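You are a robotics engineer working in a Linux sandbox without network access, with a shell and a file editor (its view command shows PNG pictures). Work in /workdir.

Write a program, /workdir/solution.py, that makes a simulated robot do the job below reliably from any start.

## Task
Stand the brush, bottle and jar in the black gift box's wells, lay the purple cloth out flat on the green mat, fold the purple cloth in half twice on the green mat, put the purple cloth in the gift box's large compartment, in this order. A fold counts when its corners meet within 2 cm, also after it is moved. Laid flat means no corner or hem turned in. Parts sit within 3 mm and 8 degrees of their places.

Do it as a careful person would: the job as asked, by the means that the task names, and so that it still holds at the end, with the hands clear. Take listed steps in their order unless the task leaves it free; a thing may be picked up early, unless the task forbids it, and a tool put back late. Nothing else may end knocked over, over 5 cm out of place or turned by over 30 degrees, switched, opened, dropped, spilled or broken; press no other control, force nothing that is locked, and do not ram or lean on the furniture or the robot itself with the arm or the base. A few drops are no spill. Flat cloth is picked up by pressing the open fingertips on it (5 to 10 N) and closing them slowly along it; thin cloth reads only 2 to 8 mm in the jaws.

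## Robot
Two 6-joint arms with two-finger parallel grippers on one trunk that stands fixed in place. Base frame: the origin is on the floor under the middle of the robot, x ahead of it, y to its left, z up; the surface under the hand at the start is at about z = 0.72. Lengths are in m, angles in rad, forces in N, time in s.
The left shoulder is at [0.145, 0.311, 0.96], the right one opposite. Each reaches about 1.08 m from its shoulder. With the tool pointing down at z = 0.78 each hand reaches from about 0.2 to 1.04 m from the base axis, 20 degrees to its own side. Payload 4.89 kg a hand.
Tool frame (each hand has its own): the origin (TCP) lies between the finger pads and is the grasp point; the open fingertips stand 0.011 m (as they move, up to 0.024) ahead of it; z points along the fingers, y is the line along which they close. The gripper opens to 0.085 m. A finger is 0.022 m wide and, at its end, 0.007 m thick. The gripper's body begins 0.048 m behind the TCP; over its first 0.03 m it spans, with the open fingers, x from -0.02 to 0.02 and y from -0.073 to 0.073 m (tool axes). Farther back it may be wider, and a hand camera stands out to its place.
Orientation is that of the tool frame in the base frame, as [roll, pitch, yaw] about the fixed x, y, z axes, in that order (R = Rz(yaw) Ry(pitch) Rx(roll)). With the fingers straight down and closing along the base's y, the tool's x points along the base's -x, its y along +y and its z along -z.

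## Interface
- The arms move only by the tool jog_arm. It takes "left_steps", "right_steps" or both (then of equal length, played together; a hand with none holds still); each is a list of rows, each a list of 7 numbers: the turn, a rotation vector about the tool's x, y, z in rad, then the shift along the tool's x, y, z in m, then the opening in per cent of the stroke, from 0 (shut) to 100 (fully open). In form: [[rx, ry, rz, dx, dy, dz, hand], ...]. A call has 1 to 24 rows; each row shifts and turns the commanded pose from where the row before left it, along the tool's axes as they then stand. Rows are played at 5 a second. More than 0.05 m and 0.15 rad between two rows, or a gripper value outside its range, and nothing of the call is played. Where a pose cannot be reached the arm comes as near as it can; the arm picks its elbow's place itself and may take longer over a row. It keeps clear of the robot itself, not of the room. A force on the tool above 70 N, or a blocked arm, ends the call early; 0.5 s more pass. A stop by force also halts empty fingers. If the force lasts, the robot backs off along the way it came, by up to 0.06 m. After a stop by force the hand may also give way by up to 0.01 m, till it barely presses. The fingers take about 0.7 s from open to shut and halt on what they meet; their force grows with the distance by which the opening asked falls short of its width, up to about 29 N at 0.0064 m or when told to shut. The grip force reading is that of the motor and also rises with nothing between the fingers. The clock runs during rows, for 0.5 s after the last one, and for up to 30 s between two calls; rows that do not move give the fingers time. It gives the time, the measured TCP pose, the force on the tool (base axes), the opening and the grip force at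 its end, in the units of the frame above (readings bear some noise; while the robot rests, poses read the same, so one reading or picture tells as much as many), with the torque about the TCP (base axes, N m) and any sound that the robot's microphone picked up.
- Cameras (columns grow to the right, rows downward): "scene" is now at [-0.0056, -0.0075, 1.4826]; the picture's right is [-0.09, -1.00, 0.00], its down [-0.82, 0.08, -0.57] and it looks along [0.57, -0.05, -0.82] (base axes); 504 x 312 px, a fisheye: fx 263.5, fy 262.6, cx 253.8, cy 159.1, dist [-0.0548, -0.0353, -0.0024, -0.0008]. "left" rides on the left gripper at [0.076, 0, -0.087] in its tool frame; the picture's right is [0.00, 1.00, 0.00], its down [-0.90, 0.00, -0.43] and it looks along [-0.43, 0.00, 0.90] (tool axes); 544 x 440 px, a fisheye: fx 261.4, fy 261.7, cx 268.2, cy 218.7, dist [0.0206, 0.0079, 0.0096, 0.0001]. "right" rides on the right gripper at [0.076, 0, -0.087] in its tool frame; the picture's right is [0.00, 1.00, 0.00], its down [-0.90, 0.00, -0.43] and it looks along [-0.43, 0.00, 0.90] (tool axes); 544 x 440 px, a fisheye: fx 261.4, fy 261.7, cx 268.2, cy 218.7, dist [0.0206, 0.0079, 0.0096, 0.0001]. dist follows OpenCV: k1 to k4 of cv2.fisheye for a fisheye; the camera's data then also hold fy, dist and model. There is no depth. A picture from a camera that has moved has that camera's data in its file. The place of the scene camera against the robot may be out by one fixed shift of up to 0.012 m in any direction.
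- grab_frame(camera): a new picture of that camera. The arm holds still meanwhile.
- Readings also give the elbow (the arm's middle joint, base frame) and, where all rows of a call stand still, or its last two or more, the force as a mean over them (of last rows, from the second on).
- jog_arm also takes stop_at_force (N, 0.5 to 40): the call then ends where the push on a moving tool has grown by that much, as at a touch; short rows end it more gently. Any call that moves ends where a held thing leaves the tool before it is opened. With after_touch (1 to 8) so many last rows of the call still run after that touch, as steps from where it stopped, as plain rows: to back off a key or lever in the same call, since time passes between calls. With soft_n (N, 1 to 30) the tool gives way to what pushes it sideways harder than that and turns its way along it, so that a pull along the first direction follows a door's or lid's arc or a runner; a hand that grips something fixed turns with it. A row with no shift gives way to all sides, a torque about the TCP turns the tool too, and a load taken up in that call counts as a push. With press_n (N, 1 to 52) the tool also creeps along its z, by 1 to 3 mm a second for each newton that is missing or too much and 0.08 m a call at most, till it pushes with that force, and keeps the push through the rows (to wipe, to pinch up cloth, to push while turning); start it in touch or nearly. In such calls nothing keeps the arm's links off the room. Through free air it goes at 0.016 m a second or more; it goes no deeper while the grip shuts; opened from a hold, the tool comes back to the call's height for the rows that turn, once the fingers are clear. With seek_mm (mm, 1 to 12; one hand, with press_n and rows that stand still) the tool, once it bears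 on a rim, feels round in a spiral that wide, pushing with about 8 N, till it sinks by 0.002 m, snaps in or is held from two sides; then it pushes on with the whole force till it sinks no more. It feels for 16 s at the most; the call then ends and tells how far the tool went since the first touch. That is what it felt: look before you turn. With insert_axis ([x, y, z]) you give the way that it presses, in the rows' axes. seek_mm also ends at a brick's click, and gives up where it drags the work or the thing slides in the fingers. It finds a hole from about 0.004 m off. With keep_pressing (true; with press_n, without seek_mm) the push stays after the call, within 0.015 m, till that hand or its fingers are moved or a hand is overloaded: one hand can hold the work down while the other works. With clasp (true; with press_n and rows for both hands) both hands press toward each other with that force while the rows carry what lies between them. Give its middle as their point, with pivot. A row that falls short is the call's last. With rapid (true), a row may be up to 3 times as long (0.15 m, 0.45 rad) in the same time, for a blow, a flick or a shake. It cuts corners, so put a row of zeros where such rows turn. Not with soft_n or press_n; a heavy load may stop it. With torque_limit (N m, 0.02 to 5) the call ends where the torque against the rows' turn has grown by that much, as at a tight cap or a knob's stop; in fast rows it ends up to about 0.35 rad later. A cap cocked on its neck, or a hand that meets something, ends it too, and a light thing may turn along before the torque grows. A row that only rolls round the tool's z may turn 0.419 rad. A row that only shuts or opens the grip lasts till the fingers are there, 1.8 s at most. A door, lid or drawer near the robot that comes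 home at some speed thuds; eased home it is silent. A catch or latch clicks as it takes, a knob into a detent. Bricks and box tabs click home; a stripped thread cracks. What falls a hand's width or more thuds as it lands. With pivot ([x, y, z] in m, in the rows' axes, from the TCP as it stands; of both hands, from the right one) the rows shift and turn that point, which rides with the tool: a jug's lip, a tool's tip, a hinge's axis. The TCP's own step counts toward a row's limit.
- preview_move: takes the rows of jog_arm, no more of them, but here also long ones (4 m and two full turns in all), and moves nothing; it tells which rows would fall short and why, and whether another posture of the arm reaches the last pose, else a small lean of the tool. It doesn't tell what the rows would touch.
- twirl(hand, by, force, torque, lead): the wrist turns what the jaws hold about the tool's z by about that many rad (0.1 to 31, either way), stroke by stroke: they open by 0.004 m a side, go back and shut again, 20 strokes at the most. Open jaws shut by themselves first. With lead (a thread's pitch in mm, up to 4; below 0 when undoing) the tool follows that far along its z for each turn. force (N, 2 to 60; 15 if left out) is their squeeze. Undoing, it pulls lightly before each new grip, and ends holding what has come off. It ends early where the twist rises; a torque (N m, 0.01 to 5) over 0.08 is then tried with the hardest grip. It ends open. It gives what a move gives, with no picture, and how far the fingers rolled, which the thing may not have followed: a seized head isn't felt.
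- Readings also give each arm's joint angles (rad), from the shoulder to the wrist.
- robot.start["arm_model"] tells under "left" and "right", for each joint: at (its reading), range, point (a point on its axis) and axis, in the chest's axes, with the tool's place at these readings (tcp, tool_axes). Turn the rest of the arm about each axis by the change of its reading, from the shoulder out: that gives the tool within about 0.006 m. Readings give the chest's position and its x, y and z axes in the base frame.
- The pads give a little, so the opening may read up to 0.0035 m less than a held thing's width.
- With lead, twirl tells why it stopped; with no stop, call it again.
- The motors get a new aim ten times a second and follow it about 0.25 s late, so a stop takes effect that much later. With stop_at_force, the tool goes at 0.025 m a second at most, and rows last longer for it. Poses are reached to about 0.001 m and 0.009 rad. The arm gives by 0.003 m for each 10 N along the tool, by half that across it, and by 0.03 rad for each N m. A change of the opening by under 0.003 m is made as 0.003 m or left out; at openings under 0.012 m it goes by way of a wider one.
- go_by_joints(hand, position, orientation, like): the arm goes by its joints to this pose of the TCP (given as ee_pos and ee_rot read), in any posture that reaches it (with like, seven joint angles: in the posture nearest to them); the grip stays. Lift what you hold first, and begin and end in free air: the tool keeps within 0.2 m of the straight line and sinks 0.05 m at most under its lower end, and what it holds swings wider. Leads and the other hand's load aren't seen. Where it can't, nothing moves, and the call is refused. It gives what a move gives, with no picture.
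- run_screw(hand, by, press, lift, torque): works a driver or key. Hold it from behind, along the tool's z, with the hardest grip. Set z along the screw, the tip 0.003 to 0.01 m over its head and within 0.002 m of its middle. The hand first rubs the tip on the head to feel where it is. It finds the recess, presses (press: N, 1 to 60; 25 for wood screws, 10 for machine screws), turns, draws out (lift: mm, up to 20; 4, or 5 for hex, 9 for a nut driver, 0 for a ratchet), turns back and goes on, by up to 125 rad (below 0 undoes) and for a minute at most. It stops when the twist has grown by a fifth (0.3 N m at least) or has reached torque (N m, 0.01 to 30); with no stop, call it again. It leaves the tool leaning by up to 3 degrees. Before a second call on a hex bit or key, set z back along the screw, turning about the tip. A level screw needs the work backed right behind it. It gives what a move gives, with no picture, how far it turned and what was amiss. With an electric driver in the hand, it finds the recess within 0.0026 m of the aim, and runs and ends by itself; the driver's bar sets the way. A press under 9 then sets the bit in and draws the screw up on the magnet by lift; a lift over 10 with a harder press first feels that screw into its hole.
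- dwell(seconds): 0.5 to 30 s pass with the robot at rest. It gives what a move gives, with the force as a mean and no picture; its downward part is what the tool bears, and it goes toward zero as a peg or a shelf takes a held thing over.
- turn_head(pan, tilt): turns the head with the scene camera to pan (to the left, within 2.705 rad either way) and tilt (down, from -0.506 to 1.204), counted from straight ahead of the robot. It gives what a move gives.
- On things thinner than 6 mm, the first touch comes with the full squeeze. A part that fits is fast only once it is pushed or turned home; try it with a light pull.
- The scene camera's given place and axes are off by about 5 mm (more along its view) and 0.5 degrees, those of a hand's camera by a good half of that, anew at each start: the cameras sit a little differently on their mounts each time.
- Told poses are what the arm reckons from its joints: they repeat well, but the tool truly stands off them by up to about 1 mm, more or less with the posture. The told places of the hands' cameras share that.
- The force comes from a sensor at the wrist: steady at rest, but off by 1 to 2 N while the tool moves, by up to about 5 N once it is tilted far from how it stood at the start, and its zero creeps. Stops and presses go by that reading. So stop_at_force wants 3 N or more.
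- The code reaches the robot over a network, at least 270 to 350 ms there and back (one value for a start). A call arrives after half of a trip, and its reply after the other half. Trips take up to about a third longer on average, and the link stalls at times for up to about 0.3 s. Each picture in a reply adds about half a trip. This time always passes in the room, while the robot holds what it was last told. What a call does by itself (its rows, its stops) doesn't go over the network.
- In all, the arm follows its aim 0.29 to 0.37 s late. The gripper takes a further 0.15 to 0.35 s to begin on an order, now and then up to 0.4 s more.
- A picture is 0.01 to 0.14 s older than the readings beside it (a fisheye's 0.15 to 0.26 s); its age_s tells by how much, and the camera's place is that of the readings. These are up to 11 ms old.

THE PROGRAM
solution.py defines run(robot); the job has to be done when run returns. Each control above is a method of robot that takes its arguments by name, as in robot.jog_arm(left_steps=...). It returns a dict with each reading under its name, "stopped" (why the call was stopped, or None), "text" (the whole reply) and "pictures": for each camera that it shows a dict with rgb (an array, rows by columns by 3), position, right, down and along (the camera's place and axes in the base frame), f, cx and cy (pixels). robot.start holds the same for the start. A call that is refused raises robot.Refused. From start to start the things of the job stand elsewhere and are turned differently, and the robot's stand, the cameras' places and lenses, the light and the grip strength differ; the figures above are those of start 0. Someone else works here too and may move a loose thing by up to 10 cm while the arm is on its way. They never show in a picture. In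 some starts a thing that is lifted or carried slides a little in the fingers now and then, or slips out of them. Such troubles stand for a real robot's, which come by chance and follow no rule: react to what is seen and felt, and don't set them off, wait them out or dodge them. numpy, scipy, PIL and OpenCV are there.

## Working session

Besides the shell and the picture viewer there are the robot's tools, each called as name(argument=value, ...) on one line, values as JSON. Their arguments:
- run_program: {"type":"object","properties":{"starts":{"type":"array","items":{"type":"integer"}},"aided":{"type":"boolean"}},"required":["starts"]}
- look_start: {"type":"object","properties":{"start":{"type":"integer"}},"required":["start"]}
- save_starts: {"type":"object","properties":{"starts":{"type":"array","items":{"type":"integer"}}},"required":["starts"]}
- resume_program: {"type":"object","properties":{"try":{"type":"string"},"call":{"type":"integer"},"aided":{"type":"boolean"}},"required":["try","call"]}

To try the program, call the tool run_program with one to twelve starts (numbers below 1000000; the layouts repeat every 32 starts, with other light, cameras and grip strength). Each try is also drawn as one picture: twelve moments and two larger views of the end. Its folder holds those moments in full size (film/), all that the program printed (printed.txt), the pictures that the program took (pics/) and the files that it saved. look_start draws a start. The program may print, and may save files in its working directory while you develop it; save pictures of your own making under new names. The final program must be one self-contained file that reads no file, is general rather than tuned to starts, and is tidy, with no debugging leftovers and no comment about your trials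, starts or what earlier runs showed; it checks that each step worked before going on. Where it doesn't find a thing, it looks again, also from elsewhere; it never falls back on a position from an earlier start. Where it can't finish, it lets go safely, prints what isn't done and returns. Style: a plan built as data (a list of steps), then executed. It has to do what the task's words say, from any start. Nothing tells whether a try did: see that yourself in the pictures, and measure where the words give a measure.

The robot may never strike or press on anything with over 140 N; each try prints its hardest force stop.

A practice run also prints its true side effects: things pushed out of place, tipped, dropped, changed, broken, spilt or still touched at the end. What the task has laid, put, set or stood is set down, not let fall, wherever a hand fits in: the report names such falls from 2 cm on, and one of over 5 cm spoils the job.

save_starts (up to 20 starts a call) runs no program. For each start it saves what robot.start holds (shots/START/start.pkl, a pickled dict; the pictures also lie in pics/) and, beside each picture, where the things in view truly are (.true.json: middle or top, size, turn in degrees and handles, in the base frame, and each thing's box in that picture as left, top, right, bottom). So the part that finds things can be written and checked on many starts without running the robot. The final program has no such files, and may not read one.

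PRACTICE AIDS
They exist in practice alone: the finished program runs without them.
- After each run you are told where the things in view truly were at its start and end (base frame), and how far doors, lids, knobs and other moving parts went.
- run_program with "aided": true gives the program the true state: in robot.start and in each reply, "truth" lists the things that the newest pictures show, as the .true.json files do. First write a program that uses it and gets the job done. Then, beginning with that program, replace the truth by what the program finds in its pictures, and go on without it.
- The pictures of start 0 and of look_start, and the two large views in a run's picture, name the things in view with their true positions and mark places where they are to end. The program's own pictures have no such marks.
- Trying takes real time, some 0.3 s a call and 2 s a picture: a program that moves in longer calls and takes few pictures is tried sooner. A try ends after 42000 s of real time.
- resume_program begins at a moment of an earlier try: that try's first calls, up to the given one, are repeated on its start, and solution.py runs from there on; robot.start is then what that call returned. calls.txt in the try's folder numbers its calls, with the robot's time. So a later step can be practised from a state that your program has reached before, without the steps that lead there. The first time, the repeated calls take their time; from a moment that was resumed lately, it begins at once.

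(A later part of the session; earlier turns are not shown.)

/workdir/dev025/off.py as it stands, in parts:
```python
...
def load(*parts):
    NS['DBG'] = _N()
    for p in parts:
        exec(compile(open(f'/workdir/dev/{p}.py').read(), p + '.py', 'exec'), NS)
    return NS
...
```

```bash
cd /workdir; cat dev/cloth.py
```

```text
# ---------------------------------------------------------------- laying the cloth out flat

class Spreader:
    """Works the cloth from a heap to lying flat on the mat.

    The corner that trails when the cloth is drawn over the table comes to lie free; taken with the next
    corner along its hem, it lets the cloth hang open.
    """

    def __init__(self, hands):
        self.hands, self.room, self.arms = hands, hands.room, hands.arms
        self.drawn = None        # the way the cloth was last drawn over the table
        self.treated = []        # what has been done to it since

    def mat_spot(self):
        """Where on the mat the cloth's middle is to lie: clear of the box, and handy for both arms."""
        room, obstacles, lane = self.room, self.room.obstacles(), np.array([np.sign(self.room.middle) * 0.07, 0.0])

        def cost(offset):
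            centre = room.spot(*offset)
            lean = max(length(self.hands.leaning(hand, centre + 0.125 * (room.out + side * room.left), 0.006)[4:])
                       for hand, side in zip(HANDS, (1, -1)))
            cramp = max(self.arms.cramp(hand, pose(centre + 0.125 * (side * room.left - room.out), TABLE + 0.03)) for hand, side in zip(HANDS, (1, -1)))
            margins = np.append(MAT / 2 - np.abs(offset) - SIDE / 2, free_from(obstacles, room.spot(*offset + lane), room.out, np.abs(lane) + SIDE / 2) - 0.015)
            return 1.5 * lean ** 2 + 3 * max(cramp, 0) + 12 * np.maximum(0.03 - margins, 0).sum() + length(centre - room.HANDY * room.out)
        return room.spot(*min(itertools.product(np.linspace(-0.05, 0.05, 9), np.linspace(-0.05, 0.05, 11)), key=cost))

    def work_spot(self):
        """The middle of a free stretch of table, handy for both arms."""
        room, obstacles = self.room, self.room.obstacles()

        def cost(offset):
            centre = room.spot(*offset)
            nearest = centre[0] - 0.165 * abs(room.out[0]) - 0.15 * abs(room.left[0])
            strain = max(self.arms.stretch(hand, pose(centre + 0.15 * room.out, TABLE + 0.03)) for hand in HANDS)
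            cramp = max(self.arms.cramp(hand, pose(centre - 0.16 * room.out, TABLE + 0.03)) for hand in HANDS)
            return 2.5 * max(cramp + 0.03, 0) + 30 * max(0.035 - free_from(obstacles, centre, room.out, (0.19, 0.22)), 0) + 15 * max(0.33 - nearest, 0) \
                + 3 * max(strain + 0.02, 0) + length(centre - (0.5, 0.0))
        outs = np.sign(room.middle) * np.linspace(0.0, 0.36, 25)
        return room.spot(*min(itertools.product(outs, np.linspace(-0.2, 0.2, 21)), key=cost))

    def turn_abreast(self, left, right):
        """The turn that brings hands at these two places side by side."""
        return wrap(bearing(self.room.left) - bearing(left[:2] - right[:2]))

    def beside(self, xy, span, turn=0.0):
        return {hand: xy + side * span / 2 * heading(bearing(self.room.left) + turn) for hand, side in zip(HANDS, (1, -1))}

    def abreast(self, xy, span, height, turns):
        """Both hands side by side over xy."""
        return self.hands.legs(self.beside(xy, span), turns, self.room.out, [(0.0, height)])[0]

    def stretch(self, xy, height):
        """Lift the cloth with both hands and draw it just taut; returns the hands' distance and how they are turned."""
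        arms, hands = self.arms, self.hands
        left, right = map(hands.fingertips, HANDS)
        turn, span, legs = self.turn_abreast(left, right), max(length(left - right) - 0.005, 0.11), []
        for share in np.linspace(0, 1, 2 + int(abs(turn) / 0.6)):
            turns = {hand: np.append(arms.pose(hand)[3] + share * turn, arms.pose(hand)[4:] * (1 - share ** 2)) for hand in HANDS}
            ends = self.beside((left + right)[:2] / 2, span, (share - 1) * turn)
            legs += hands.legs(ends, turns, self.room.out, [(0.0, 0.1 + 0.05 * share)])
        hands.carry(legs + [self.abreast(xy, span, height, turns)])
        free = OTHER[self.room.box_hand]
        hands.carry([{free: self.abreast(xy, min(span + 0.3, 0.86 - span), height, turns)[free]}], step=0.006, stop_at_force=3.5)
        taut = length(hands.fingertips("left") - hands.fingertips("right"))
        DBG.log("     span", round(span, 3), round(taut, 3)); DBG.held("taut", arms, HANDS, self.room.out)  # dbg
        return taut, turns

    def set_down(self, finish, span, turns, lead, run):
        """Draw the stretched cloth out up to `finish`, and smooth out the corners that were held, unless they are bunched."""
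        hands, ends = self.hands, self.beside(finish, span)
        inwards = {hand: -unit(lead + side * self.room.left) for hand, side in zip(HANDS, (1, -1))}
        bunched = [hand for hand in HANDS if self.arms.opening(hand) > 0.0033]
        last = {hand: hands.reaching(hand, ends[hand] + 0.012 * inwards[hand], 0.016 if hand in bunched else 0.01, turns[hand], 0.06) for hand in HANDS}
        hands.draw_out(hands.legs(ends, turns, lead, trailing(0.25, run) + [(0.025, 0.045), (0.0, 0.032)]) + [last])
        DBG.log("     bunched", bunched, [self.arms.opening(hand) for hand in HANDS])  # dbg
        if bunched:
            hands.let_go(bunched)
        if hands.holding():
            hands.unpinch({hand: inwards[hand] for hand in hands.holding()}, 0.06, 0.6)
        self.drawn, self.treated = lead, []

    def spread(self, lead):
        """Stretch the cloth between both hands, shake it and draw it out on the free table."""
        hands, middle = self.hands, self.work_spot()
        hands.seen_at = middle + 0.03 * lead
        span, turns = self.stretch(middle, 0.38)
        hands.carry([self.abreast(middle, span - 0.01, 0.38, turns)])
        hands.shake(HANDS)
        self.set_down(middle + 0.15 * lead, span - 0.008, turns, lead, 0.08)

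    def lay_on_mat(self, lead):
        """Stretch the cloth by the corners of a hem and draw it out on the mat, that hem ahead."""
        self.hands.seen_at = self.mat_spot()
        finish = self.hands.seen_at + lead * (SIDE / 2 - 0.04)
        span, turns = self.stretch(finish - lead * 0.33, 0.33)
        self.set_down(finish, span - 0.006, turns, lead, 0.12)

    def turn_over(self, outline):
        """Lay the cloth on its other face, so that a corner tucked under it comes to lie on top."""
        room, hands, middle, lead = self.room, self.hands, self.work_spot(), self.room.out
        (back, front), (right, left) = outline.halving(lead), outline.halving(room.left)
        DBG.log("     turn over")  # dbg
        hands.pinch({hand: Pinch(side + 0.045 * unit(outline.middle - side) + (back - front) / 4, unit(front - back), 0.046)
                     for hand, side in zip(HANDS, (left, right))}, outline, self.turn_abreast(left, right), Nip(7, 0.026, 0.003))
        hands.seen_at = middle
        span, turns = self.stretch(middle - 0.1 * lead, 0.27)
        hands.draw_out(hands.legs(self.beside(middle + 0.11 * lead, span - 0.006), turns, lead, trailing(0.22, 0.08) + [(0.025, 0.04), (0.0, 0.016)]))
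        hands.let_go(HANDS, ahead=0.02 * lead)
        self.drawn, self.treated = lead, []
        for _ in range(2):
            outline = hands.find()
            DBG.state("over", room, outline, 0.2)  # dbg
            faults = outline.blunt * (outline.outward @ lead < 0)
            if faults.max() > 0.008:
                self.iron(outline, faults.argmax())

    def hands_for(self, outline, corner):
        return HANDS[::1 if outline.outward[corner] @ self.room.left > 0 else -1]

    def first_possible(self, hands, pinches):
        """The first of the pinches that one of these hands can get at, with that hand."""
        shares = [{hand: pinch} for hand in hands for pinch in pinches]
        return next((share for share in shares if self.hands.best_poses(share)[1]), shares[0])

    def iron(self, outline, corner):
        """Hold the cloth down with one finger, and stroke a corner outward with the other."""
        hands, inward = self.hands, -outline.outward[corner]
        opening = np.clip(2 * outline.gaps[corner] + 0.016, 0.059, 0.081)
        share = self.first_possible(self.hands_for(outline, corner), [pinch_at(outline.corners[corner], inward, 0.004, opening)._replace(tip=-0.012)])
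        poses = hands.best_poses(share)[1]
        DBG.log("     iron 1", corner, round(opening, 3), poses is not None)  # dbg
        if poses:
            hands.approach({hand: shifted(q, inward * opening / 2, 0.006) for hand, q in poses.items()}, dict.fromkeys(poses, 0.012))
            hands.unpinch(dict.fromkeys(poses, inward), opening, 0.5, 11, 11)

    def crimp(self, outline, corner):
        """Pinch up a corner that curls upward and smooth it out again, which bends it down."""
        hands, pinch = self.hands, pinch_at(outline.points_out[corner], -outline.outward[corner], 0.013, 0.044)
        DBG.log("     crimp", corner)  # dbg
        hands.pinch(self.first_possible(self.hands_for(outline, corner), [pinch]))
        hands.unpinch(dict.fromkeys(hands.holding(), pinch.inward), 0.06, 0.6)

    def uncurl(self, outline, corner):
        """Clamp the very tip of a corner that stands up; carry it in over the cloth and back, which bends it the other way."""
        hands, outward = self.hands, outline.outward[corner]
        hinge = outline.corners[corner] - 0.0165 * outward
        pinches = [Pinch(hinge, -outward, 0.046, 0.0, swing, tip) for swing in (0.2, 0.4) for tip in (0.0, -0.25, -0.5)]
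        share = self.first_possible(self.hands_for(outline, corner), pinches)
        poses = hands.best_poses(share)[1]
        DBG.log("     uncurl", corner, poses and {hand: (share[hand].tip, q[3:].round(2)) for hand, q in poses.items()})  # dbg
        if poses:
            hands.approach(poses, dict.fromkeys(poses, 0.046))
            hands.nip(share, Nip(0, 0.0, 0.003))
            DBG.held("clamped", self.arms, list(poses), outward, True)  # dbg
            most = 0.3
            most = V["uncurl"]  # dbg
            arch = [(0.03, 0.03, 0.0), (0.06, 0.05, most), (0.1, 0.04, most)]
            legs = hands.legs(dict.fromkeys(poses, hinge), {hand: (q[3], 0, 0) for hand, q in poses.items()}, outward,
                              arch + [(0.12, 0.007, most)] + arch[:0:-1] + [(0.015, 0.03), (-0.002, 0.018)])
            with contextlib.suppress(Slip):
                self.arms.move({hand: [leg[hand] for leg in legs[:4]] for hand in poses}, step=0.025, rest=1)
                DBG.held("reversed", self.arms, list(poses), outward, True); DBG.log("     lean", [self.arms.pose(hand)[4:] @ outward for hand in poses])  # dbg
                hands.carry(legs[4:], step=0.025)
            hands.let_go(poses, 0.03)

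    def in_place(self, outline):
        return self.room.within_mat(outline.points) > 0.002

    def touch_up(self, outline, leeway):
        """Iron the corners that are turned in on top; once all else is well, bend down those that stand up.

        Returns the outline then, whether a corner is tucked under (such a one is blunt and lies low), and whether one still stands.
        """
        while outline.squarish():
            DBG.state("rough", self.room, outline, 0.18)  # dbg
            nearly_done, faults = outline.warp() < leeway and self.in_place(outline), outline.faults
            if not nearly_done and faults.max() < 0.01:
                break
            heights = self.hands.corner_heights(outline)
            tucked, standing = (outline.blunt > 0.012) & (heights < 0.0052), (faults < 0.017) & (heights >= 0.0052)
            risen = heights * (nearly_done and not tucked.any())
            needs = {self.iron: faults * ~tucked * ~standing / 0.01, self.uncurl: risen * (faults > 0.004) / 0.0052, self.crimp: risen / 0.0075}
            for remedy, corner in ((remedy, corner) for remedy in needs for corner in np.argsort(-needs[remedy])):
                job = (remedy, *np.sign([outline.outward[corner] @ way for way in (self.room.out, self.room.left)]))
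                if self.treated.count(job) < 2 and needs[remedy][corner] > 1 + 0.3 * self.treated.count(job):
                    break
            else:
                return outline, tucked.any(), (np.minimum(heights, faults) > 0.0075).any()
            self.treated.append(job)
            remedy(outline, corner)
            outline = self.hands.find()
        return outline, False, False

    def slide(self, outline):
        """Press on the open cloth near both sides, and draw it to its place on the mat; False if that cannot be done."""
        room, hands, arms, goal = self.room, self.hands, self.arms, self.mat_spot()
        (right, left), (near, far) = outline.halving(room.left), outline.halving(room.out)
        ahead, turn = 0.38 * unit(goal - outline.middle) @ room.out, self.turn_abreast(left, right)
        starts = {hand: outline.middle + 0.8 * (side - outline.middle) + ahead * (far - near) for hand, side in zip(HANDS, (left, right))}
        ends = {hand: goal + turned(UP * turn)[:2, :2] @ (start - outline.middle) * 1.01 for hand, start in starts.items()}
        yaws = {hand: arms.azimuth(hand, (starts[hand] + ends[hand]) / 2) for hand in HANDS}
        first, last = ({hand: hands.reaching(hand, places[hand], 0.001, (yaws[hand] + by, 0, 0)) for hand in HANDS}
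                       for places, by in ((starts, 0.0), (ends, turn)))
        free = min(free_from(room.obstacles(), xy, room.out, (SIDE / 2, SIDE / 2)) for xy in np.linspace(outline.middle, goal, 5)[1:-1])
        if abs(turn) > 0.4 or free < 0.005 or max(hands.awkward(first), hands.awkward(last)) > 1.5:
            return False
        DBG.log("     slide", goal - outline.middle, round(turn, 2), hands.awkward(first), hands.awkward(last))  # dbg
        hands.approach(first, dict.fromkeys(HANDS, 0.012), outline)
        hands.touch_down(HANDS, 3)
        hands.seen_at = goal
        arms.play({hand: [(arms.pose(hand), 0.012)] * 3 for hand in HANDS}, press_n=4)
        arms.move({hand: [shifted(last[hand], z=arms.place(hand)[2] - first[hand][2])] for hand in HANDS}, step=0.015, press_n=4)
        arms.move({hand: [shifted(arms.pose(hand), z=0.05)] for hand in HANDS})
        return True

    def trail(self, hand):
        """Let the cloth hang from one hand and draw it out on the free table, away from the box."""
        room, arms, hands, middle = self.room, self.arms, self.hands, self.work_spot()
        middle += room.to_box * max(0.0, -0.12 - (middle - room.mat) @ room.to_box)
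        yaw, hands.seen_at = arms.pose(hand)[3], middle - 0.05 * room.to_box

        def at(ahead, height):
            return {hand: hands.reaching(hand, middle - room.to_box * ahead, height, (yaw, 0, 0))}
        room.bring({}, staying=[hand])
        hands.carry([{hand: arms.raised(hand, TABLE + 0.4)}, at(-0.05, 0.47)])
        hands.shake([hand])
        last = [at(0.13, 0.09), at(0.16, 0.016)] if hand == room.box_hand else [at(0.19, 0.04), at(0.26, 0.016)]
        hands.carry([at(-0.19, 0.39), at(-0.06, 0.28)] + last)

    def edge_pinch(self, outline, tip, toward):
        """A pinch along the very edge beside a tip, which takes only the outermost of several layers."""
        edge, way = outline.beside(tip.place, toward, 0.037)
        inward = max(leftward(way), -leftward(way), key=lambda side: outline.depth([edge + 0.01 * side])[0])
        return Pinch(edge + 0.004 * inward, way, 0.04, 0.0, 0.2)

    def take_up(self, outline, by_edge):
        """Take a heap with one hand, at a tip or by the edge beside one."""
        room = self.room
        tips = sorted(outline.tips(), key=lambda tip: 0.05 * abs(tip.angle - 1.4) - length(tip.place - outline.centre)
                      + room.dice.uniform(0, 0.03) * by_edge)
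        DBG.state("heap", room, outline, marks=[tips[0].place])  # dbg
        pinches = [self.edge_pinch(outline, tip, outline.centre + room.dice.normal(size=2)) if by_edge
                   else pinch_at(tip.place, tip.inward, 0.013, 0.048) for tip in tips]
        self.hands.pinch(self.first_possible([OTHER[room.box_hand], room.box_hand], pinches))

    def open_out(self, hand):
        """Trail the cloth from the hand that holds it, take its far end with the other, and spread it."""
        hands = self.hands
        self.trail(hand)
        if hand == self.room.box_hand:
            return
        grip = hands.fingertips(hand)[:2]
        outline = hands.watch(OTHER[hand], grip + 0.3 * self.room.to_box, 0.28)
        if outline is None:
            raise Trouble("the purple cloth does not trail from the hand")
        tips = sorted(outline.tips(2.6), key=lambda tip: -length(tip.place - grip))
        pinches = [pinch_at(tip.place, tip.inward, 0.013, 0.048) for tip in tips]
        if length(tips[0].place - grip) > SIDE + 0.005:
            pinches[:0] = [self.edge_pinch(outline, tip, grip) for tip in outline.shoulders(grip)]
        DBG.state("kite", self.room, outline, marks=[pinches[0].place]); DBG.log("     kite length", round(length(tips[0].place - grip), 3))  # dbg
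        hands.pinch(self.first_possible([OTHER[hand]], pinches))
        self.spread(self.room.out)

    def best_hem(self, outline, idle):
        """The pinches at the ends of the likeliest hem, their turn, the way to lead and the doubt; or None.

        The longer no headway has been made, the more the choice is left to chance.
        """
        room, best = self.room, (3.7, None)
        for doubt, ends in sorted(outline.hems(), key=lambda each: each[0])[:5]:
            behind = [0.0 if self.drawn is None else (outline.centre - end.place) @ self.drawn for end in ends]
            cost = doubt + 1.0 - (8 * max(behind) if self.drawn is not None and outline.share < 0.93 else 4 * outline.share - 2)
            cost += room.dice.uniform(-0.3, 0.3) * idle
            pinches = [pinch_at(end.place, end.inward, 0.013, 0.044) for end in ends]
            if outline.share < 0.58 and max(behind) > 0.05:
                apex = np.argmax(behind)
                pinches[apex] = self.edge_pinch(outline, ends[apex], ends[1 - apex].place)
                cost -= 8 * (abs(unit(ends[0].place - ends[1].place) @ self.drawn) - 0.7).clip(-0.1, 0.1)
            for lead, (left, right) in ((room.out, pinches[::-1]), (-room.out, pinches)):
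                turn, held = self.turn_abreast(left.place, right.place), dict(left=left, right=right)
                if abs(turn) < 1.9 and cost < best[0]:
                    total = cost + 0.3 * (self.hands.best_poses(held, turn)[0] + abs(turn) + (not self.ends_on_mat(lead)))
                    if total < best[0]:
                        best = (total, (held, turn, lead, doubt))
        DBG.log("     best hem", round(best[0], 2), "idle", idle, best[1] and (round(best[1][1], 2), best[1][2], round(best[1][3], 2)))  # dbg
        return best[1]

    def ends_on_mat(self, lead):
        """Whether there is table enough before the mat to draw the cloth onto it that way."""
        return self.room.middle * (lead @ self.room.out) < 0

    def put_down(self):
        """Lower whatever the hands still hold of the cloth to the table, and let go."""
        arms, hands = self.arms, self.hands
        for _ in range(3):
            with contextlib.suppress(Trouble):
                high = [hand for hand in hands.holding() if arms.place(hand)[2] > TABLE + 0.07]
                if high:
                    arms.move({hand: [hands.reaching(hand, hands.fingertips(hand)[:2], 0.03, (arms.pose(hand)[3], 0, 0))] for hand in high})
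                shut = [hand for hand in HANDS if arms.grip[hand] == 0]
                if shut:
                    hands.let_go(shut)
                return

    def lay_flat(self, attempt):
        """Look at the cloth and do what its outline calls for, till it lies flat on the mat."""
        arms, hands = self.arms, self.hands
        self.drawn, self.treated = None, []
        widest, idle, takes, relays, tucks, leeway = 0.0, 0, 0, 0, 0, 0.01 + 0.008 * attempt
        for _ in range(26):
            if not self.room.has_time():
                break
            try:
                if len(hands.holding()) == 1 and arms.place(hands.holding()[0])[2] > TABLE + 0.12:
                    arms.set_grips({OTHER[hands.holding()[0]]: STROKE})
                    self.open_out(hands.holding()[0])
                self.put_down()
                outline, tucked, standing = self.touch_up(hands.find(), leeway)
                if outline.squarish():
                    if (attempt or not (tucked or standing)) and outline.warp() < leeway and outline.faults.max() < 0.022:
                        if self.in_place(outline):
                            return
                        self.treated.append(self.slide)
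                        if self.treated.count(self.slide) < 3 and self.slide(outline):
                            continue
                    relays, tucks, leeway = relays + 1, tucks + 1 if tucked else 0, min(leeway + 0.002, 0.022)
                    if tucks == 2:
                        widest, tucks = 0.0, 0
                        self.turn_over(outline)
                        continue
                idle = 0 if outline.share > min(widest + 0.04, 0.9) else idle + 1
                widest = max(widest, outline.share)
                promising = outline.share > 0.3 and idle < 1 + (outline.share > 0.56) + 3 * (outline.share > 0.7)
                hem = self.best_hem(outline, idle + relays // 3) if promising else None
                if hem is None:
                    self.take_up(outline, by_edge=takes % 2 == 1)
                    widest, takes = 0.0, takes + 1
                    self.open_out(hands.holding()[0])
                    continue
                pinches, turn, lead, doubt = hem
                DBG.state("hem", self.room, outline, marks=[each.place for each in pinches.values()])  # dbg
                hands.pinch(pinches, turn=turn)
                self.drawn = None
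                (self.lay_on_mat if doubt < 1.0 and outline.share > 0.55 and self.ends_on_mat(lead) else self.spread)(lead)
            except Trouble as trouble:
                DBG.log("TROUBLE", trouble)  # dbg
                if isinstance(trouble, Stuck):
                    self.put_down()
                    self.room.park()
        raise Trouble("the purple cloth does not come flat")
```

```bash
cd /workdir; awk '$1>=1020 && $1<=1130' runs/025_start135/log.txt | cut -c1-330; ls runs/025_start135; grep -n "" runs/025_start135/calls.txt | awk -F'[ :]+' '{print}' | head -3
```

```text
1021.5      unpinch [('left', array([ 0.3, -1.2,  2.9]), np.float64(0.0021))]
1028.2 rough v 112 open 0.97 top 15 sides [262 278 277 253] dg [390 366] [[-138, 30, 1], [-101, -229, 1], [176, -201, 8], [112, 69, 10]]
1028.2      seen 0.99 [278 290 293 292] gaps [ 4 16  4 18] [ 4 16  4 18] flaw 17.6
1035.2      heights v 114 [5. 4. 5. 4.] true [ 1. 10.  8.  1.] gaps [ 4. 16.  4. 18.] true [11. 19. -1. 30.]
1035.2      iron 1 3 0.059 True
1050.5      unpinch [('left', array([ 0.5, -0.9,  3. ]), np.float64(0.002))]
1057.1 rough v 115 open 0.97 top 15 sides [266 278 277 253] dg [389 370] [[-153, 7, 1], [-116, -256, 1], [160, -224, 8], [97, 46, 10]]
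1057.1      seen 1.0 [278 291 295 292] gaps [ 3 15  2 15] [ 3 15  2 15] flaw 15.4
1063.8      heights v 117 [6. 5. 7. 5.] true [ 1. 10.  8.  1.] gaps [ 3. 15.  2. 15.] true [12. 18.  0. 28.]
1063.8      iron 1 1 0.059 True
1082.9      unpinch [('right', array([-1.5,  1.5,  5.1]), np.float64(0.0024))]
1107.2 heap v 122 open 0.28 top 104 sides [ 79 102  82 101] dg [ 27 164] [[69, 502, 40], [58, 425, 27], [72, 526, 28], [15, 582, 10]]
1107.2      seen 0.28 [125 145 154 210] gaps [-10  26  15   6] [ 8 26 30 10] flaw 167.4
1125.3      press (7, 0.085, 0.0) [('left', [-0.1, 2.2, 6.6], [-0.01, 0.21, -0.04], 0.0173, 0.0066)]
1126.8      nip [('left', [-2.41, -0.15, -0.23], 0.0062, 16.5)]
calls.txt
d
film
film.png
log.txt
pics
printed.txt
solution.py
1:1 3.8 s jog_arm
2:2 5.6 s turn_head
3:3 5.9 s grab_frame
```

```bash
cd /workdir; cat dev/room.py; cat dev/sheet.py
```

```text
# ---------------------------------------------------------------- the workplace

def free_from(obstacles, middle, way, half):
    """How far the obstacles keep from an oblong round `middle`, with its first side along `way`."""
    return (np.abs((obstacles[:, :2] - middle) @ np.transpose([way, leftward(way)])) - half).max(1).min()


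class Workplace:
    """What is known of the table, and the ways of looking at it."""

    HIGH = TABLE + 0.38      # over everything on and beside the table
    LOW = TABLE + 0.14       # over everything on the box's board
    HANDY = 0.55             # how far ahead of the robot both hands work best
    TABLE_END = 0.745        # from the mat's middle, past the box; tall furniture stands beyond
    PATIENCE = 2400          # the time after which the cloth is not laid out any more

    def __init__(self, robot):
        self.arms = Arms(robot)
        self.mat = self.box = self.board = self.box_hand = None
        self.parts, self.filled = {}, set()
        self.dice = np.random.default_rng(0)

    @property
    def middle(self):
        """How far out from the mat's middle both hands work best."""
        return self.HANDY - self.mat @ self.out

    def has_time(self):
        return self.arms.readings["t"] < self.PATIENCE

    def spot(self, out, along):
        """The place so far out from the mat's middle, and so far along toward the box."""
        return self.mat + out * self.out + along * self.to_box

    def parking(self, hand):
        """Where a hand waits: high up before its shoulder, and well aside of the mat."""
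        aside = self.arms.shoulder[hand][1]
        if self.box_hand:
            aside = max(aside, self.spot(self.middle, 0.5 if hand == self.box_hand else -0.45)[1], key=lambda y: y * aside)
        return pose((0.5, aside), self.HIGH + 0.08)

    def route(self, hand, q, aside):
        """A way to q over everything on the table; it rises and sinks so far `aside`, toward the arm's own side."""
        arms, now = self.arms, self.arms.pose(hand)
        z = max(q[2], self.HIGH if length(now[:2] - q[:2]) > 0.33 or now[2] > self.HIGH else self.LOW)
        if not aside:
            return [arms.drawn_in(hand, arms.raised(hand, z)), arms.drawn_in(hand, shifted(q, z=z - q[2])), q]
        side = np.array([0.0, np.copysign(aside, arms.shoulder[hand][1])])
        ends = [shifted(each, z=max(self.LOW - each[2], 0.0)) for each in (now, q)]
        first, last = (shifted(each, side * (each[2] < self.HIGH)) for each in ends)
        over = [arms.drawn_in(hand, shifted(each, z=max(z - each[2], 0.0))) for each in (first, last)]
        return [ends[0], first, *over, last, ends[1], q]

    def best_routes(self, *choices):
        """The routes, to one of these choices of {hand: pose}, that keep the arms well apart with the least detour."""
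        options = []
        for aside, poses in itertools.product((0.0, 0.12, 0.22), choices):
            routes = {hand: self.route(hand, q, aside) for hand, q in poses.items()}
            options.append((min(self.arms.least_gap(routes), 0.025) - 0.04 * aside, routes))
            if options[-1][0] > 0.02:
                break
        return max(options, key=lambda each: each[0])[1]

    def bring(self, poses, grip=None, staying=()):
        """Take hands to their poses, clear of each other; park any other that is not `staying`."""
        arms, parked = self.arms, {hand: self.parking(hand) for hand in HANDS if hand not in staying}
        parkers = {hand: q for hand, q in parked.items() if hand not in poses and length(arms.pose(hand) - q) > 0.03}
        if parkers and poses and arms.least_gap({hand: self.route(hand, q, 0.0) for hand, q in {**poses, **parkers}.items()}) < 0.03:
            arms.move(self.best_routes(parkers, parked), rest=2)
            parkers = {}
        if poses or parkers:
            arms.move(self.best_routes({**poses, **parkers}), None if grip is None else dict.fromkeys(poses, grip), rest=2)

    def park(self):
        """Take both hands out of the way; one after the other where they hinder each other."""
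        arms = self.arms
        try:
            return self.bring({})
        except Stuck:
            pass
        for aside in (0.22, 0.0, 0.12):
            for hand in sorted(HANDS, key=lambda hand: arms.place(hand)[0]):
                with contextlib.suppress(Trouble):
                    arms.move({hand: self.route(hand, self.parking(hand), aside)})

    def crowding(self, hand, q):
        """How deep the arm would come into the room beside the table, or into the other arm's, with the hand at q."""
        points = self.arms.links(hand, q)
        beyond = (points[:, :2] - self.mat) @ self.to_box - self.TABLE_END + 0.08
        return max(0.0, np.minimum(beyond, self.HIGH - points[:, 2]).max(), 0.38 - length(q[:2] - self.arms.shoulder[OTHER[hand]][:2]))

    def handiest(self, xy):
        """The hand that works at xy with the least strain."""
        def strain(hand):
            q = pose(xy, TABLE + 0.05)
            return self.arms.stretch(hand, q) + 1.5 * self.crowding(hand, self.arms.within_reach(hand, q))
        return min(HANDS, key=strain)

    def views_of(self, hand, xy, z, turns):
        """Pictures with the hand above xy and its wrist turned several ways."""
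        arms = self.arms
        ahead = arms.azimuth(hand, xy)
        turns = sorted(turns, reverse=bool(arms.pose(hand)[3] > ahead))
        views = []
        for turn in turns:
            self.bring({hand: pose(xy, z, ahead + turn)}, arms.grip[hand] if arms.squeeze(hand) > 3 else STROKE)
            views.append(arms.look(hand))
        return views

    def head_views(self, pans=(0.45, -0.45, 0.0), tilt=0.92):
        self.park()
        views = []
        for pan in pans:
            self.arms.call("turn_head", pan=pan, tilt=tilt)
            views.append(self.arms.look("scene"))
        return views

    def survey(self, attempt):
        """Find the mat, the box and its board with the head's camera."""
        views = self.head_views(np.array([0.45, -0.45, 0.0]) * (1 + 0.5 * attempt), 0.92 + 0.15 * (-1) ** attempt * attempt)
        corners = mat_corners(views)
        if corners is None:
            raise Trouble("the green mat is not in sight")
        self.mat = corners.mean(0)
        score, self.box = max((box_roughly(view, self.mat, 0.6) for view in views), key=lambda found: found[0])
        if score < 0.5:
            raise Trouble("the gift box is not in sight")
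        self.board = board_edge(views, self.box.place)
        ways = [unit(side) for side in corners - np.roll(corners, 1, 0)]
        self.to_box = max(ways, key=lambda way: way @ (self.box.place[:2] - self.mat))
        self.out = max(leftward(self.to_box), -leftward(self.to_box), key=lambda way: way[0])
        self.left = leftward(self.out)
        self.box_hand = "left" if self.to_box @ self.left > 0 else "right"
        DBG.log("mat", self.mat, "out", self.out, "box", score, self.box.place)  # dbg

    def calibrate(self, attempt):
        """Measure how each hand's camera sits on its mount, and its colour cast, from views of the mat; then the mat."""
        arms, corrected = self.arms, []
        for hand in HANDS:
            offset = self.mat - arms.shoulder[hand][:2]
            centre = self.mat - unit(offset) * np.clip(length(offset) - 0.65, -0.06, 0.12)
            arms.mount[hand], arms.tinge[hand], views = np.zeros(6), (0.0, 0.0), []
            for turn, aside, height in ((-2.0, 0.07, 0.28), (0.0, -0.07, 0.28), (2.0, 0.07, 0.28), (2.2, -0.05, 0.14),
                                        (0.7, 0.06, 0.14), (-0.7, -0.06, 0.14), (-2.2, 0.0, 0.14)):
                xy = centre + aside * leftward(unit(offset))
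                views += self.views_of(hand, xy, TABLE + height + 0.01 * attempt, [turn])
            error = mount_error(views, centre)
            DBG.log("mount", hand, error * 1000)  # dbg
            if length(error[:3]) > 0.016 or length(error[3:]) > 0.035:
                raise Trouble(f"the {hand} camera's views of the mat do not agree")
            arms.mount[hand], arms.tinge[hand] = error, colour_cast(views)
            DBG.log("tinge", np.round(arms.tinge[hand], 2))  # dbg
            corrected += [view.remounted(error) for view in views[:3]]
        corners = mat_corners(corrected)
        if corners is not None and length(corners.mean(0) - self.mat) < 0.03:
            self.mat = corners.mean(0)

    def spot_box(self, hand, attempt):
        """Roughly where the box has gone, as seen from high above it or else by the head."""
        views = self.head_views() if attempt % 2 else self.views_of(hand, self.box.place[:2], self.HIGH, [0.75 * attempt])
        score, box = max((box_roughly(view, self.box.place, 0.17) for view in views), key=lambda found: found[0])
        DBG.log("spot box", score, box.place)  # dbg
        return box if score > 0.4 else self.box

    def find_box(self, hand):
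        """Measure where the box stands now, looking wider for it if it has gone from its place."""
        guess = self.box
        for attempt in range(4):
            views = self.views_of(hand, guess((0.09, 0.0, 0.0))[:2], self.LOW + 0.01, (-1.57, 0.0, 1.57))
            box, share = box_nearby(views, guess, self.filled)
            DBG.box(box, share)  # dbg
            if share > 0.55 and length(box.place - guess.place) < 0.03:
                for part in PARTS:
                    if part.well in self.filled:
                        self.parts[part.name] = box * self.box.inverse() * self.parts[part.name]
                self.box = box
                return views
            guess = box if share > 0.55 else self.spot_box(hand, attempt)
        raise Trouble("the gift box could not be measured")

    def find_part(self, part):
        """Find roughly where a part is, with ever wider looks."""
        known = self.parts.get(part.name)
        centre = self.box.place[:2] if known is None else known.place[:2]
        away = unit(centre - self.arms.shoulder[self.handiest(centre)][:2])
        for xy in (centre, centre + 0.15 * away, (centre + self.mat) / 2, centre - 0.15 * away):
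            views = self.views_of(self.handiest(xy), xy, self.HIGH - 0.03, (-2.0, 0.0, 2.0))
            for each in PARTS:
                if each is part or each.name not in self.parts:
                    frame, overlap = spot_part(each, views, xy, 0.42)
                    DBG.part("spot", each, frame, overlap)  # dbg
                    if overlap > 0.45:
                        self.parts[each.name] = frame
                    elif each is part:
                        self.parts.pop(part.name, None)
            if part.name in self.parts:
                return
        raise Trouble(f"the {part.name} is not in sight")

    def measure_part(self, part, hand):
        """Measure a part from close by; False if it is not near where it was last seen."""
        for _ in range(3):
            xy = self.parts[part.name](UP * part.height / 2)[:2]
            views = self.views_of(hand, xy, self.LOW, (-1.57, 0.0, 1.57))
            frame, overlap = spot_part(part, views, xy, 0.14)
            if overlap > 0.45:
                frame, overlap = part_closely(part, views, frame, (1.5, 0.8))
            DBG.part("measure", part, frame, overlap)  # dbg
            if overlap <= 0.45:
                return False
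            self.parts[part.name] = frame
            if length(frame(UP * part.height / 2)[:2] - xy) < 0.025 and overlap > 0.58:
                return True
        return False

    def floor(self, xy):
        """How far above the table the fingertips would come to bear at xy."""
        inside = (np.abs(self.box.inverse()(at_height(xy, TABLE))[:2]) < BOX[:2] / 2).all()
        return self.box(COMPARTMENT)[2] - TABLE if inside else 0.0

    def obstacles(self, but=None):
        """Points on the box, the parts and the board; for work on a part, without that part and the board."""
        rim = oblong(BOX[:2] - BOX_WALL, 0.004)[0]
        clouds = [self.box(at_height(rim, z)) for z in (BOX[2], BOX[2] - 0.012)] + [self.board] * (but is None)
        for part in PARTS:
            if part is not but and part.name in self.parts:
                points = np.vstack([piece.points for piece in part.pieces])
                if not part.round:
                    points = at_height(oblong((part.width, 0.1), 0.005)[0], part.height)
                clouds.append(self.parts[part.name](points))
        return np.vstack(clouds)

    def within_mat(self, points):
        """How far the points keep within the mat's edges."""
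        return (MAT / 2 - np.abs((points - self.mat) @ np.transpose([self.out, self.to_box]))).min()

# ---------------------------------------------------------------- seeing the cloth

SIDE = 0.287                 # the cloth's edge

Tip = namedtuple("Tip", "place angle inward")


def purpleness(view):
    red, blue, _ = view.tints()
    return np.minimum(red + blue - 0.36, 2 * np.minimum(red + 0.03, blue - 0.15))


class Outline:
    """The cloth's outline from above, anticlockwise in even steps."""

    STEP = 0.002

    def __init__(self, points, cut_off):
        closed = np.vstack([points, points[:1]])
        run = np.append(0, np.cumsum(np.linalg.norm(np.diff(closed, axis=0), axis=1)))
        self.points = np.stack([np.interp(np.arange(0, run[-1], self.STEP), run, column) for column in closed.T], 1)
        shape = (self.points * 1000).astype(np.float32)
        if cv2.contourArea(shape, oriented=True) < 0:
            self.points = self.points[::-1]
        moments = cv2.moments(shape)
        self.share = moments["m00"] * 1e-6 / SIDE ** 2
        self.centre = np.array([moments["m10"], moments["m01"]]) / moments["m00"] / 1000
        self.cut_off = cut_off
        self.corners = self._fitted_corners()
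        self.sides = np.linalg.norm(np.roll(self.corners, -1, 0) - self.corners, axis=1)
        self.middle = self.corners.mean(0)
        self.outward = np.array([unit(corner - self.middle) for corner in self.corners])
        self.points_out = self.points[(self.points @ self.outward.T).argmax(0)]
        self.gaps = ((self.corners - self.points_out) * self.outward).sum(1)
        self.blunt = np.array([self.bluntness(point, way) for point, way in zip(self.points_out, self.outward)])
        self.faults = np.maximum(self.gaps, self.blunt)

    def bluntness(self, tip, outward):
        """How much wider than a true corner the outline is at a tip, as where the corner is turned in."""
        near = self.points[np.linalg.norm(self.points - tip, axis=1) < 0.06]
        reach = near @ outward
        return np.ptp(near[reach > reach.max() - 0.003] @ leftward(outward)) - 0.011

    def _fitted_corners(self):
        """Where straight lines through the middle parts of the four sides meet."""
        rough, lines = rectangle_round(self.points), []
        for start, end in zip(rough, np.roll(rough, -1, 0)):
            way, span = unit(end - start), length(end - start)
            along, inward = (self.points - start) @ way, (self.points - start) @ leftward(way)
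            on_side = (np.abs(along / span - 0.5) < 0.36) & (inward < 0.03)
            if on_side.sum() < 12:
                return rough
            slope, offset = np.polyfit(along[on_side], inward[on_side], 1)
            normal = leftward(way) - np.clip(slope, -0.3, 0.3) * way
            lines.append((normal, normal @ start + offset))
        return np.array([np.linalg.solve([a[0], b[0]], [a[1], b[1]]) for a, b in zip(lines[-1:] + lines, lines)])

    def halving(self, way):
        """The middles of the two sides that `way` crosses, the second further that way."""
        middles = (self.corners + np.roll(self.corners, 1, 0)) / 2
        index = np.argmax([unit(each - self.middle) @ way for each in middles])
        return middles[index - 2], middles[index]

    def warp(self):
        """By how much the outline, but for its corners, falls short of the open cloth's: along a hem or by being askew."""
        diagonals = np.linalg.norm(self.corners[:2] - self.corners[2:], axis=1)
        return max(SIDE + 0.005 - self.sides.min(), np.ptp(diagonals) / 2 - 0.008)

    def flaw(self):
        return max(self.faults.max(), self.warp())

    def squarish(self):
        return self.share > 0.9 and self.warp() < 0.025

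    def beside(self, tip, toward, distance):
        """The edge so far from a tip toward another place, and the way along it."""
        index = np.linalg.norm(self.points - tip, axis=1).argmin()
        steps = np.array([distance - 0.02, distance, distance + 0.02]) / self.STEP
        before, edge, after = min((self.points[(index + (side * steps).astype(int)) % len(self.points)] for side in (1, -1)),
                                  key=lambda points: length(points[2] - toward))
        return edge, unit(after - before)

    def depth(self, points):
        """How far inside the outline each point lies."""
        shape = (self.points * 1000).astype(np.float32)
        return np.array([cv2.pointPolygonTest(shape, tuple(point * 1000), True) for point in points]) / 1000

    def bends(self):
        """Every point of the outline, with the angle that it makes there."""
        ahead, behind = (np.arctan2(*(np.roll(self.points, shift, 0) - self.points).T[::-1]) for shift in (-12, 12))
        angles = (behind - ahead) % (2 * np.pi)
        return list(map(Tip, self.points, angles, heading(ahead + angles / 2).T))

    def tips(self, bluntest=2.4):
        """The places where the outline comes to a point."""
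        bends = self.bends()
        angles = np.array([bend.angle for bend in bends])
        sharpest = ndimage.minimum_filter1d(angles, 18, mode="wrap")
        return [bends[i] for i in np.flatnonzero((angles == sharpest) & (angles < max(bluntest, angles.min() + 0.01)))]

    def shoulders(self, grip):
        """Where cloth that trails from `grip` stands out most to either side of its tail, the wider side first."""
        rays = self.points - grip
        reach = np.linalg.norm(rays, axis=1)
        spread = (reach > 0.65 * reach.max()) * np.arctan2(rays @ leftward(rays[reach.argmax()]), rays @ rays[reach.argmax()])
        return [self.bends()[i] for i in sorted((spread.argmax(), spread.argmin()), key=lambda i: -abs(spread[i]))]

    def hems(self):
        """Pairs of tips that may be the two ends of one hem, each with how much speaks against that."""
        found = []
        for first, second in itertools.permutations(self.tips(2.5), 2):
            way, span = unit(second.place - first.place), length(second.place - first.place)
            if not 0.72 * SIDE < span < 1.08 * SIDE or leftward(way) @ (self.centre - first.place) < 0:
                continue
            bulge = np.abs(self.depth(np.linspace(first.place, second.place, 12))).max()
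            inward = [unit(leftward(way) + way), unit(leftward(way) - way)]
            skew = sum(abs(wrap(bearing(tip.inward) - bearing(ideal))) + 0.5 * abs(tip.angle - 1.65)
                       for tip, ideal in zip((first, second), inward))
            ends = [Tip(tip.place, tip.angle, unit(tip.inward + ideal)) for tip, ideal in zip((first, second), inward)]
            blunt = sum(np.clip(self.bluntness(end.place, -ideal) - 0.004, 0, 0.02) for end, ideal in zip(ends, inward)) * (self.share > 0.7)
            found.append((skew + 25 * bulge + 30 * max(0.0, 0.96 * SIDE - span) + 60 * blunt, ends))
        return found


def cloth_outline(views, near, half=0.4, cell=0.0015, z=TABLE + 0.002):
    """The outline that all the views agree on, or None where they show no cloth."""
    chart = Chart(near, half, cell, z)
    score = np.min([np.where(view.shows(chart.points), view.sample(purpleness(view), chart.points), np.inf) for view in views], 0)
    unseen = np.isinf(score)
    mask = ndimage.binary_opening(ndimage.binary_closing((score > 0) & ~unseen, iterations=2))
    for points, area in chart.patches(mask)[:1]:
        if area > 0.003:
            columns, rows = chart.cells(points).round().astype(int).T
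            cut_off = ndimage.binary_dilation(unseen, iterations=3, border_value=1)[rows, columns].any()
            return Outline(ndimage.gaussian_filter1d(points, 1.0, axis=0, mode="wrap"), bool(cut_off))
    return None
```

```bash
cd /workdir; cat dev/mont.py; cat > t/vv.py <<'E'
import sys,pickle,cv2,numpy as np
run=sys.argv[1]; ims=[]
for k in sys.argv[2:]:
    d=pickle.load(open(f'runs/{run}/d/v{int(k):03d}.pkl','rb'))
    im=d['view']['rgb'].copy(); r=d['readings']
    print(k,d['view']['cam'],r['t'],r['left_ee_pos'],r['right_ee_pos'],r['left_opening'],r['right_opening'],d['truth'].get('purple cloth',{}).get('own_corners'))
    im=cv2.resize(im,(480,388)); cv2.putText(im,f"{k} {d['view']['cam']} {r['t']:.0f}",(5,20),0,0.7,(255,255,0),2); ims.append(im)
while len(ims)%3: ims.append(np.zeros_like(ims[0]))
cv2.imwrite('v/a.png',np.vstack([np.hstack(ims[i:i+3]) for i in range(0,len(ims),3)])[...,::-1])
E
python t/vv.py 025_start135 117 118 119 120 121 122; awk '$2>=1060 && $2<=1110' runs/025_start135/calls.txt
```

```text
import sys
from PIL import Image, ImageDraw
import os
def mont(files,out,cols=3,scale=1.0):
    ims=[Image.open(f).convert('RGB') for f in files]
    w=int(max(i.width for i in ims)*scale); h=int(max(i.height for i in ims)*scale)
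    rows=(len(ims)+cols-1)//cols
    W=Image.new('RGB',(w*cols,h*rows))
    for k,i in enumerate(ims):
        s=min(w/i.width,h/i.height)
        i=i.resize((int(i.width*s),int(i.height*s)),Image.LANCZOS)
        ImageDraw.Draw(i).text((2,2),os.path.basename(files[k])[:-4],fill=(255,255,0))
        W.paste(i,((k%cols)*w,(k//cols)*h))
    W.save(out)
if __name__=='__main__':
    mont(sys.argv[3:],'/workdir/v/a.png',int(sys.argv[1]),float(sys.argv[2]))
117 left 1063.8 [0.4655, -0.021, 0.999] [0.4984, -0.489, 1.1819] 0.085 0.0605 [[0.287, 0.003, 0.721], [0.324, 0.266, 0.721], [0.6, 0.234, 0.728], [0.537, -0.036, 0.73]]
118 left 1091.1 [0.4568, 0.1106, 1.05] [0.5006, -0.4894, 1.1806] 0.085 0.0593 [[0.521, -0.506, 0.937], [0.518, -0.441, 0.861], [0.517, -0.53, 0.972], [0.512, -0.539, 1.138]]
119 left 1095.0 [0.6707, 0.3101, 1.1008] [0.5006, -0.4894, 1.1806] 0.085 0.0593 [[0.52, -0.502, 0.935], [0.521, -0.427, 0.862], [0.513, -0.527, 0.971], [0.512, -0.539, 1.138]]
120 left 1098.2 [0.4502, 0.3114, 1.0998] [0.5006, -0.4893, 1.1806] 0.085 0.0593 [[0.519, -0.503, 0.936], [0.523, -0.427, 0.862], [0.512, -0.528, 0.971], [0.512, -0.539, 1.138]]
121 right 1102.9 [0.5001, 0.4599, 1.1807] [0.6695, -0.0327, 1.1009] 0.085 0.085 [[0.509, -0.492, 0.76], [0.498, -0.415, 0.747], [0.512, -0.516, 0.748], [0.455, -0.572, 0.73]]
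122 right 1107.2 [0.4999, 0.4602, 1.1806] [0.5466, -0.4181, 1.1492] 0.085 0.085 [[0.509, -0.492, 0.76], [0.498, -0.415, 0.747], [0.512, -0.516, 0.748], [0.455, -0.572, 0.73]]
440 1060.2 s jog_arm
441 1060.5 s grab_frame
442 1063.8 s jog_arm
443 1064.2 s grab_frame
444 1070.2 s jog_arm
445 1071.5 s jog_arm
446 1073.6 s jog_arm
447 1075.3 s jog_arm
448 1077.2 s jog_arm
449 1082.9 s jog_arm
450 1084.0 s jog_arm
451 1085.3 s jog_arm
452 1091.1 s jog_arm
453 1091.4 s grab_frame
454 1095.0 s jog_arm
455 1095.3 s grab_frame
456 1098.2 s jog_arm
457 1098.5 s grab_frame
458 1102.9 s jog_arm
459 1103.2 s grab_frame
460 1107.2 s jog_arm
461 1107.5 s grab_frame
```

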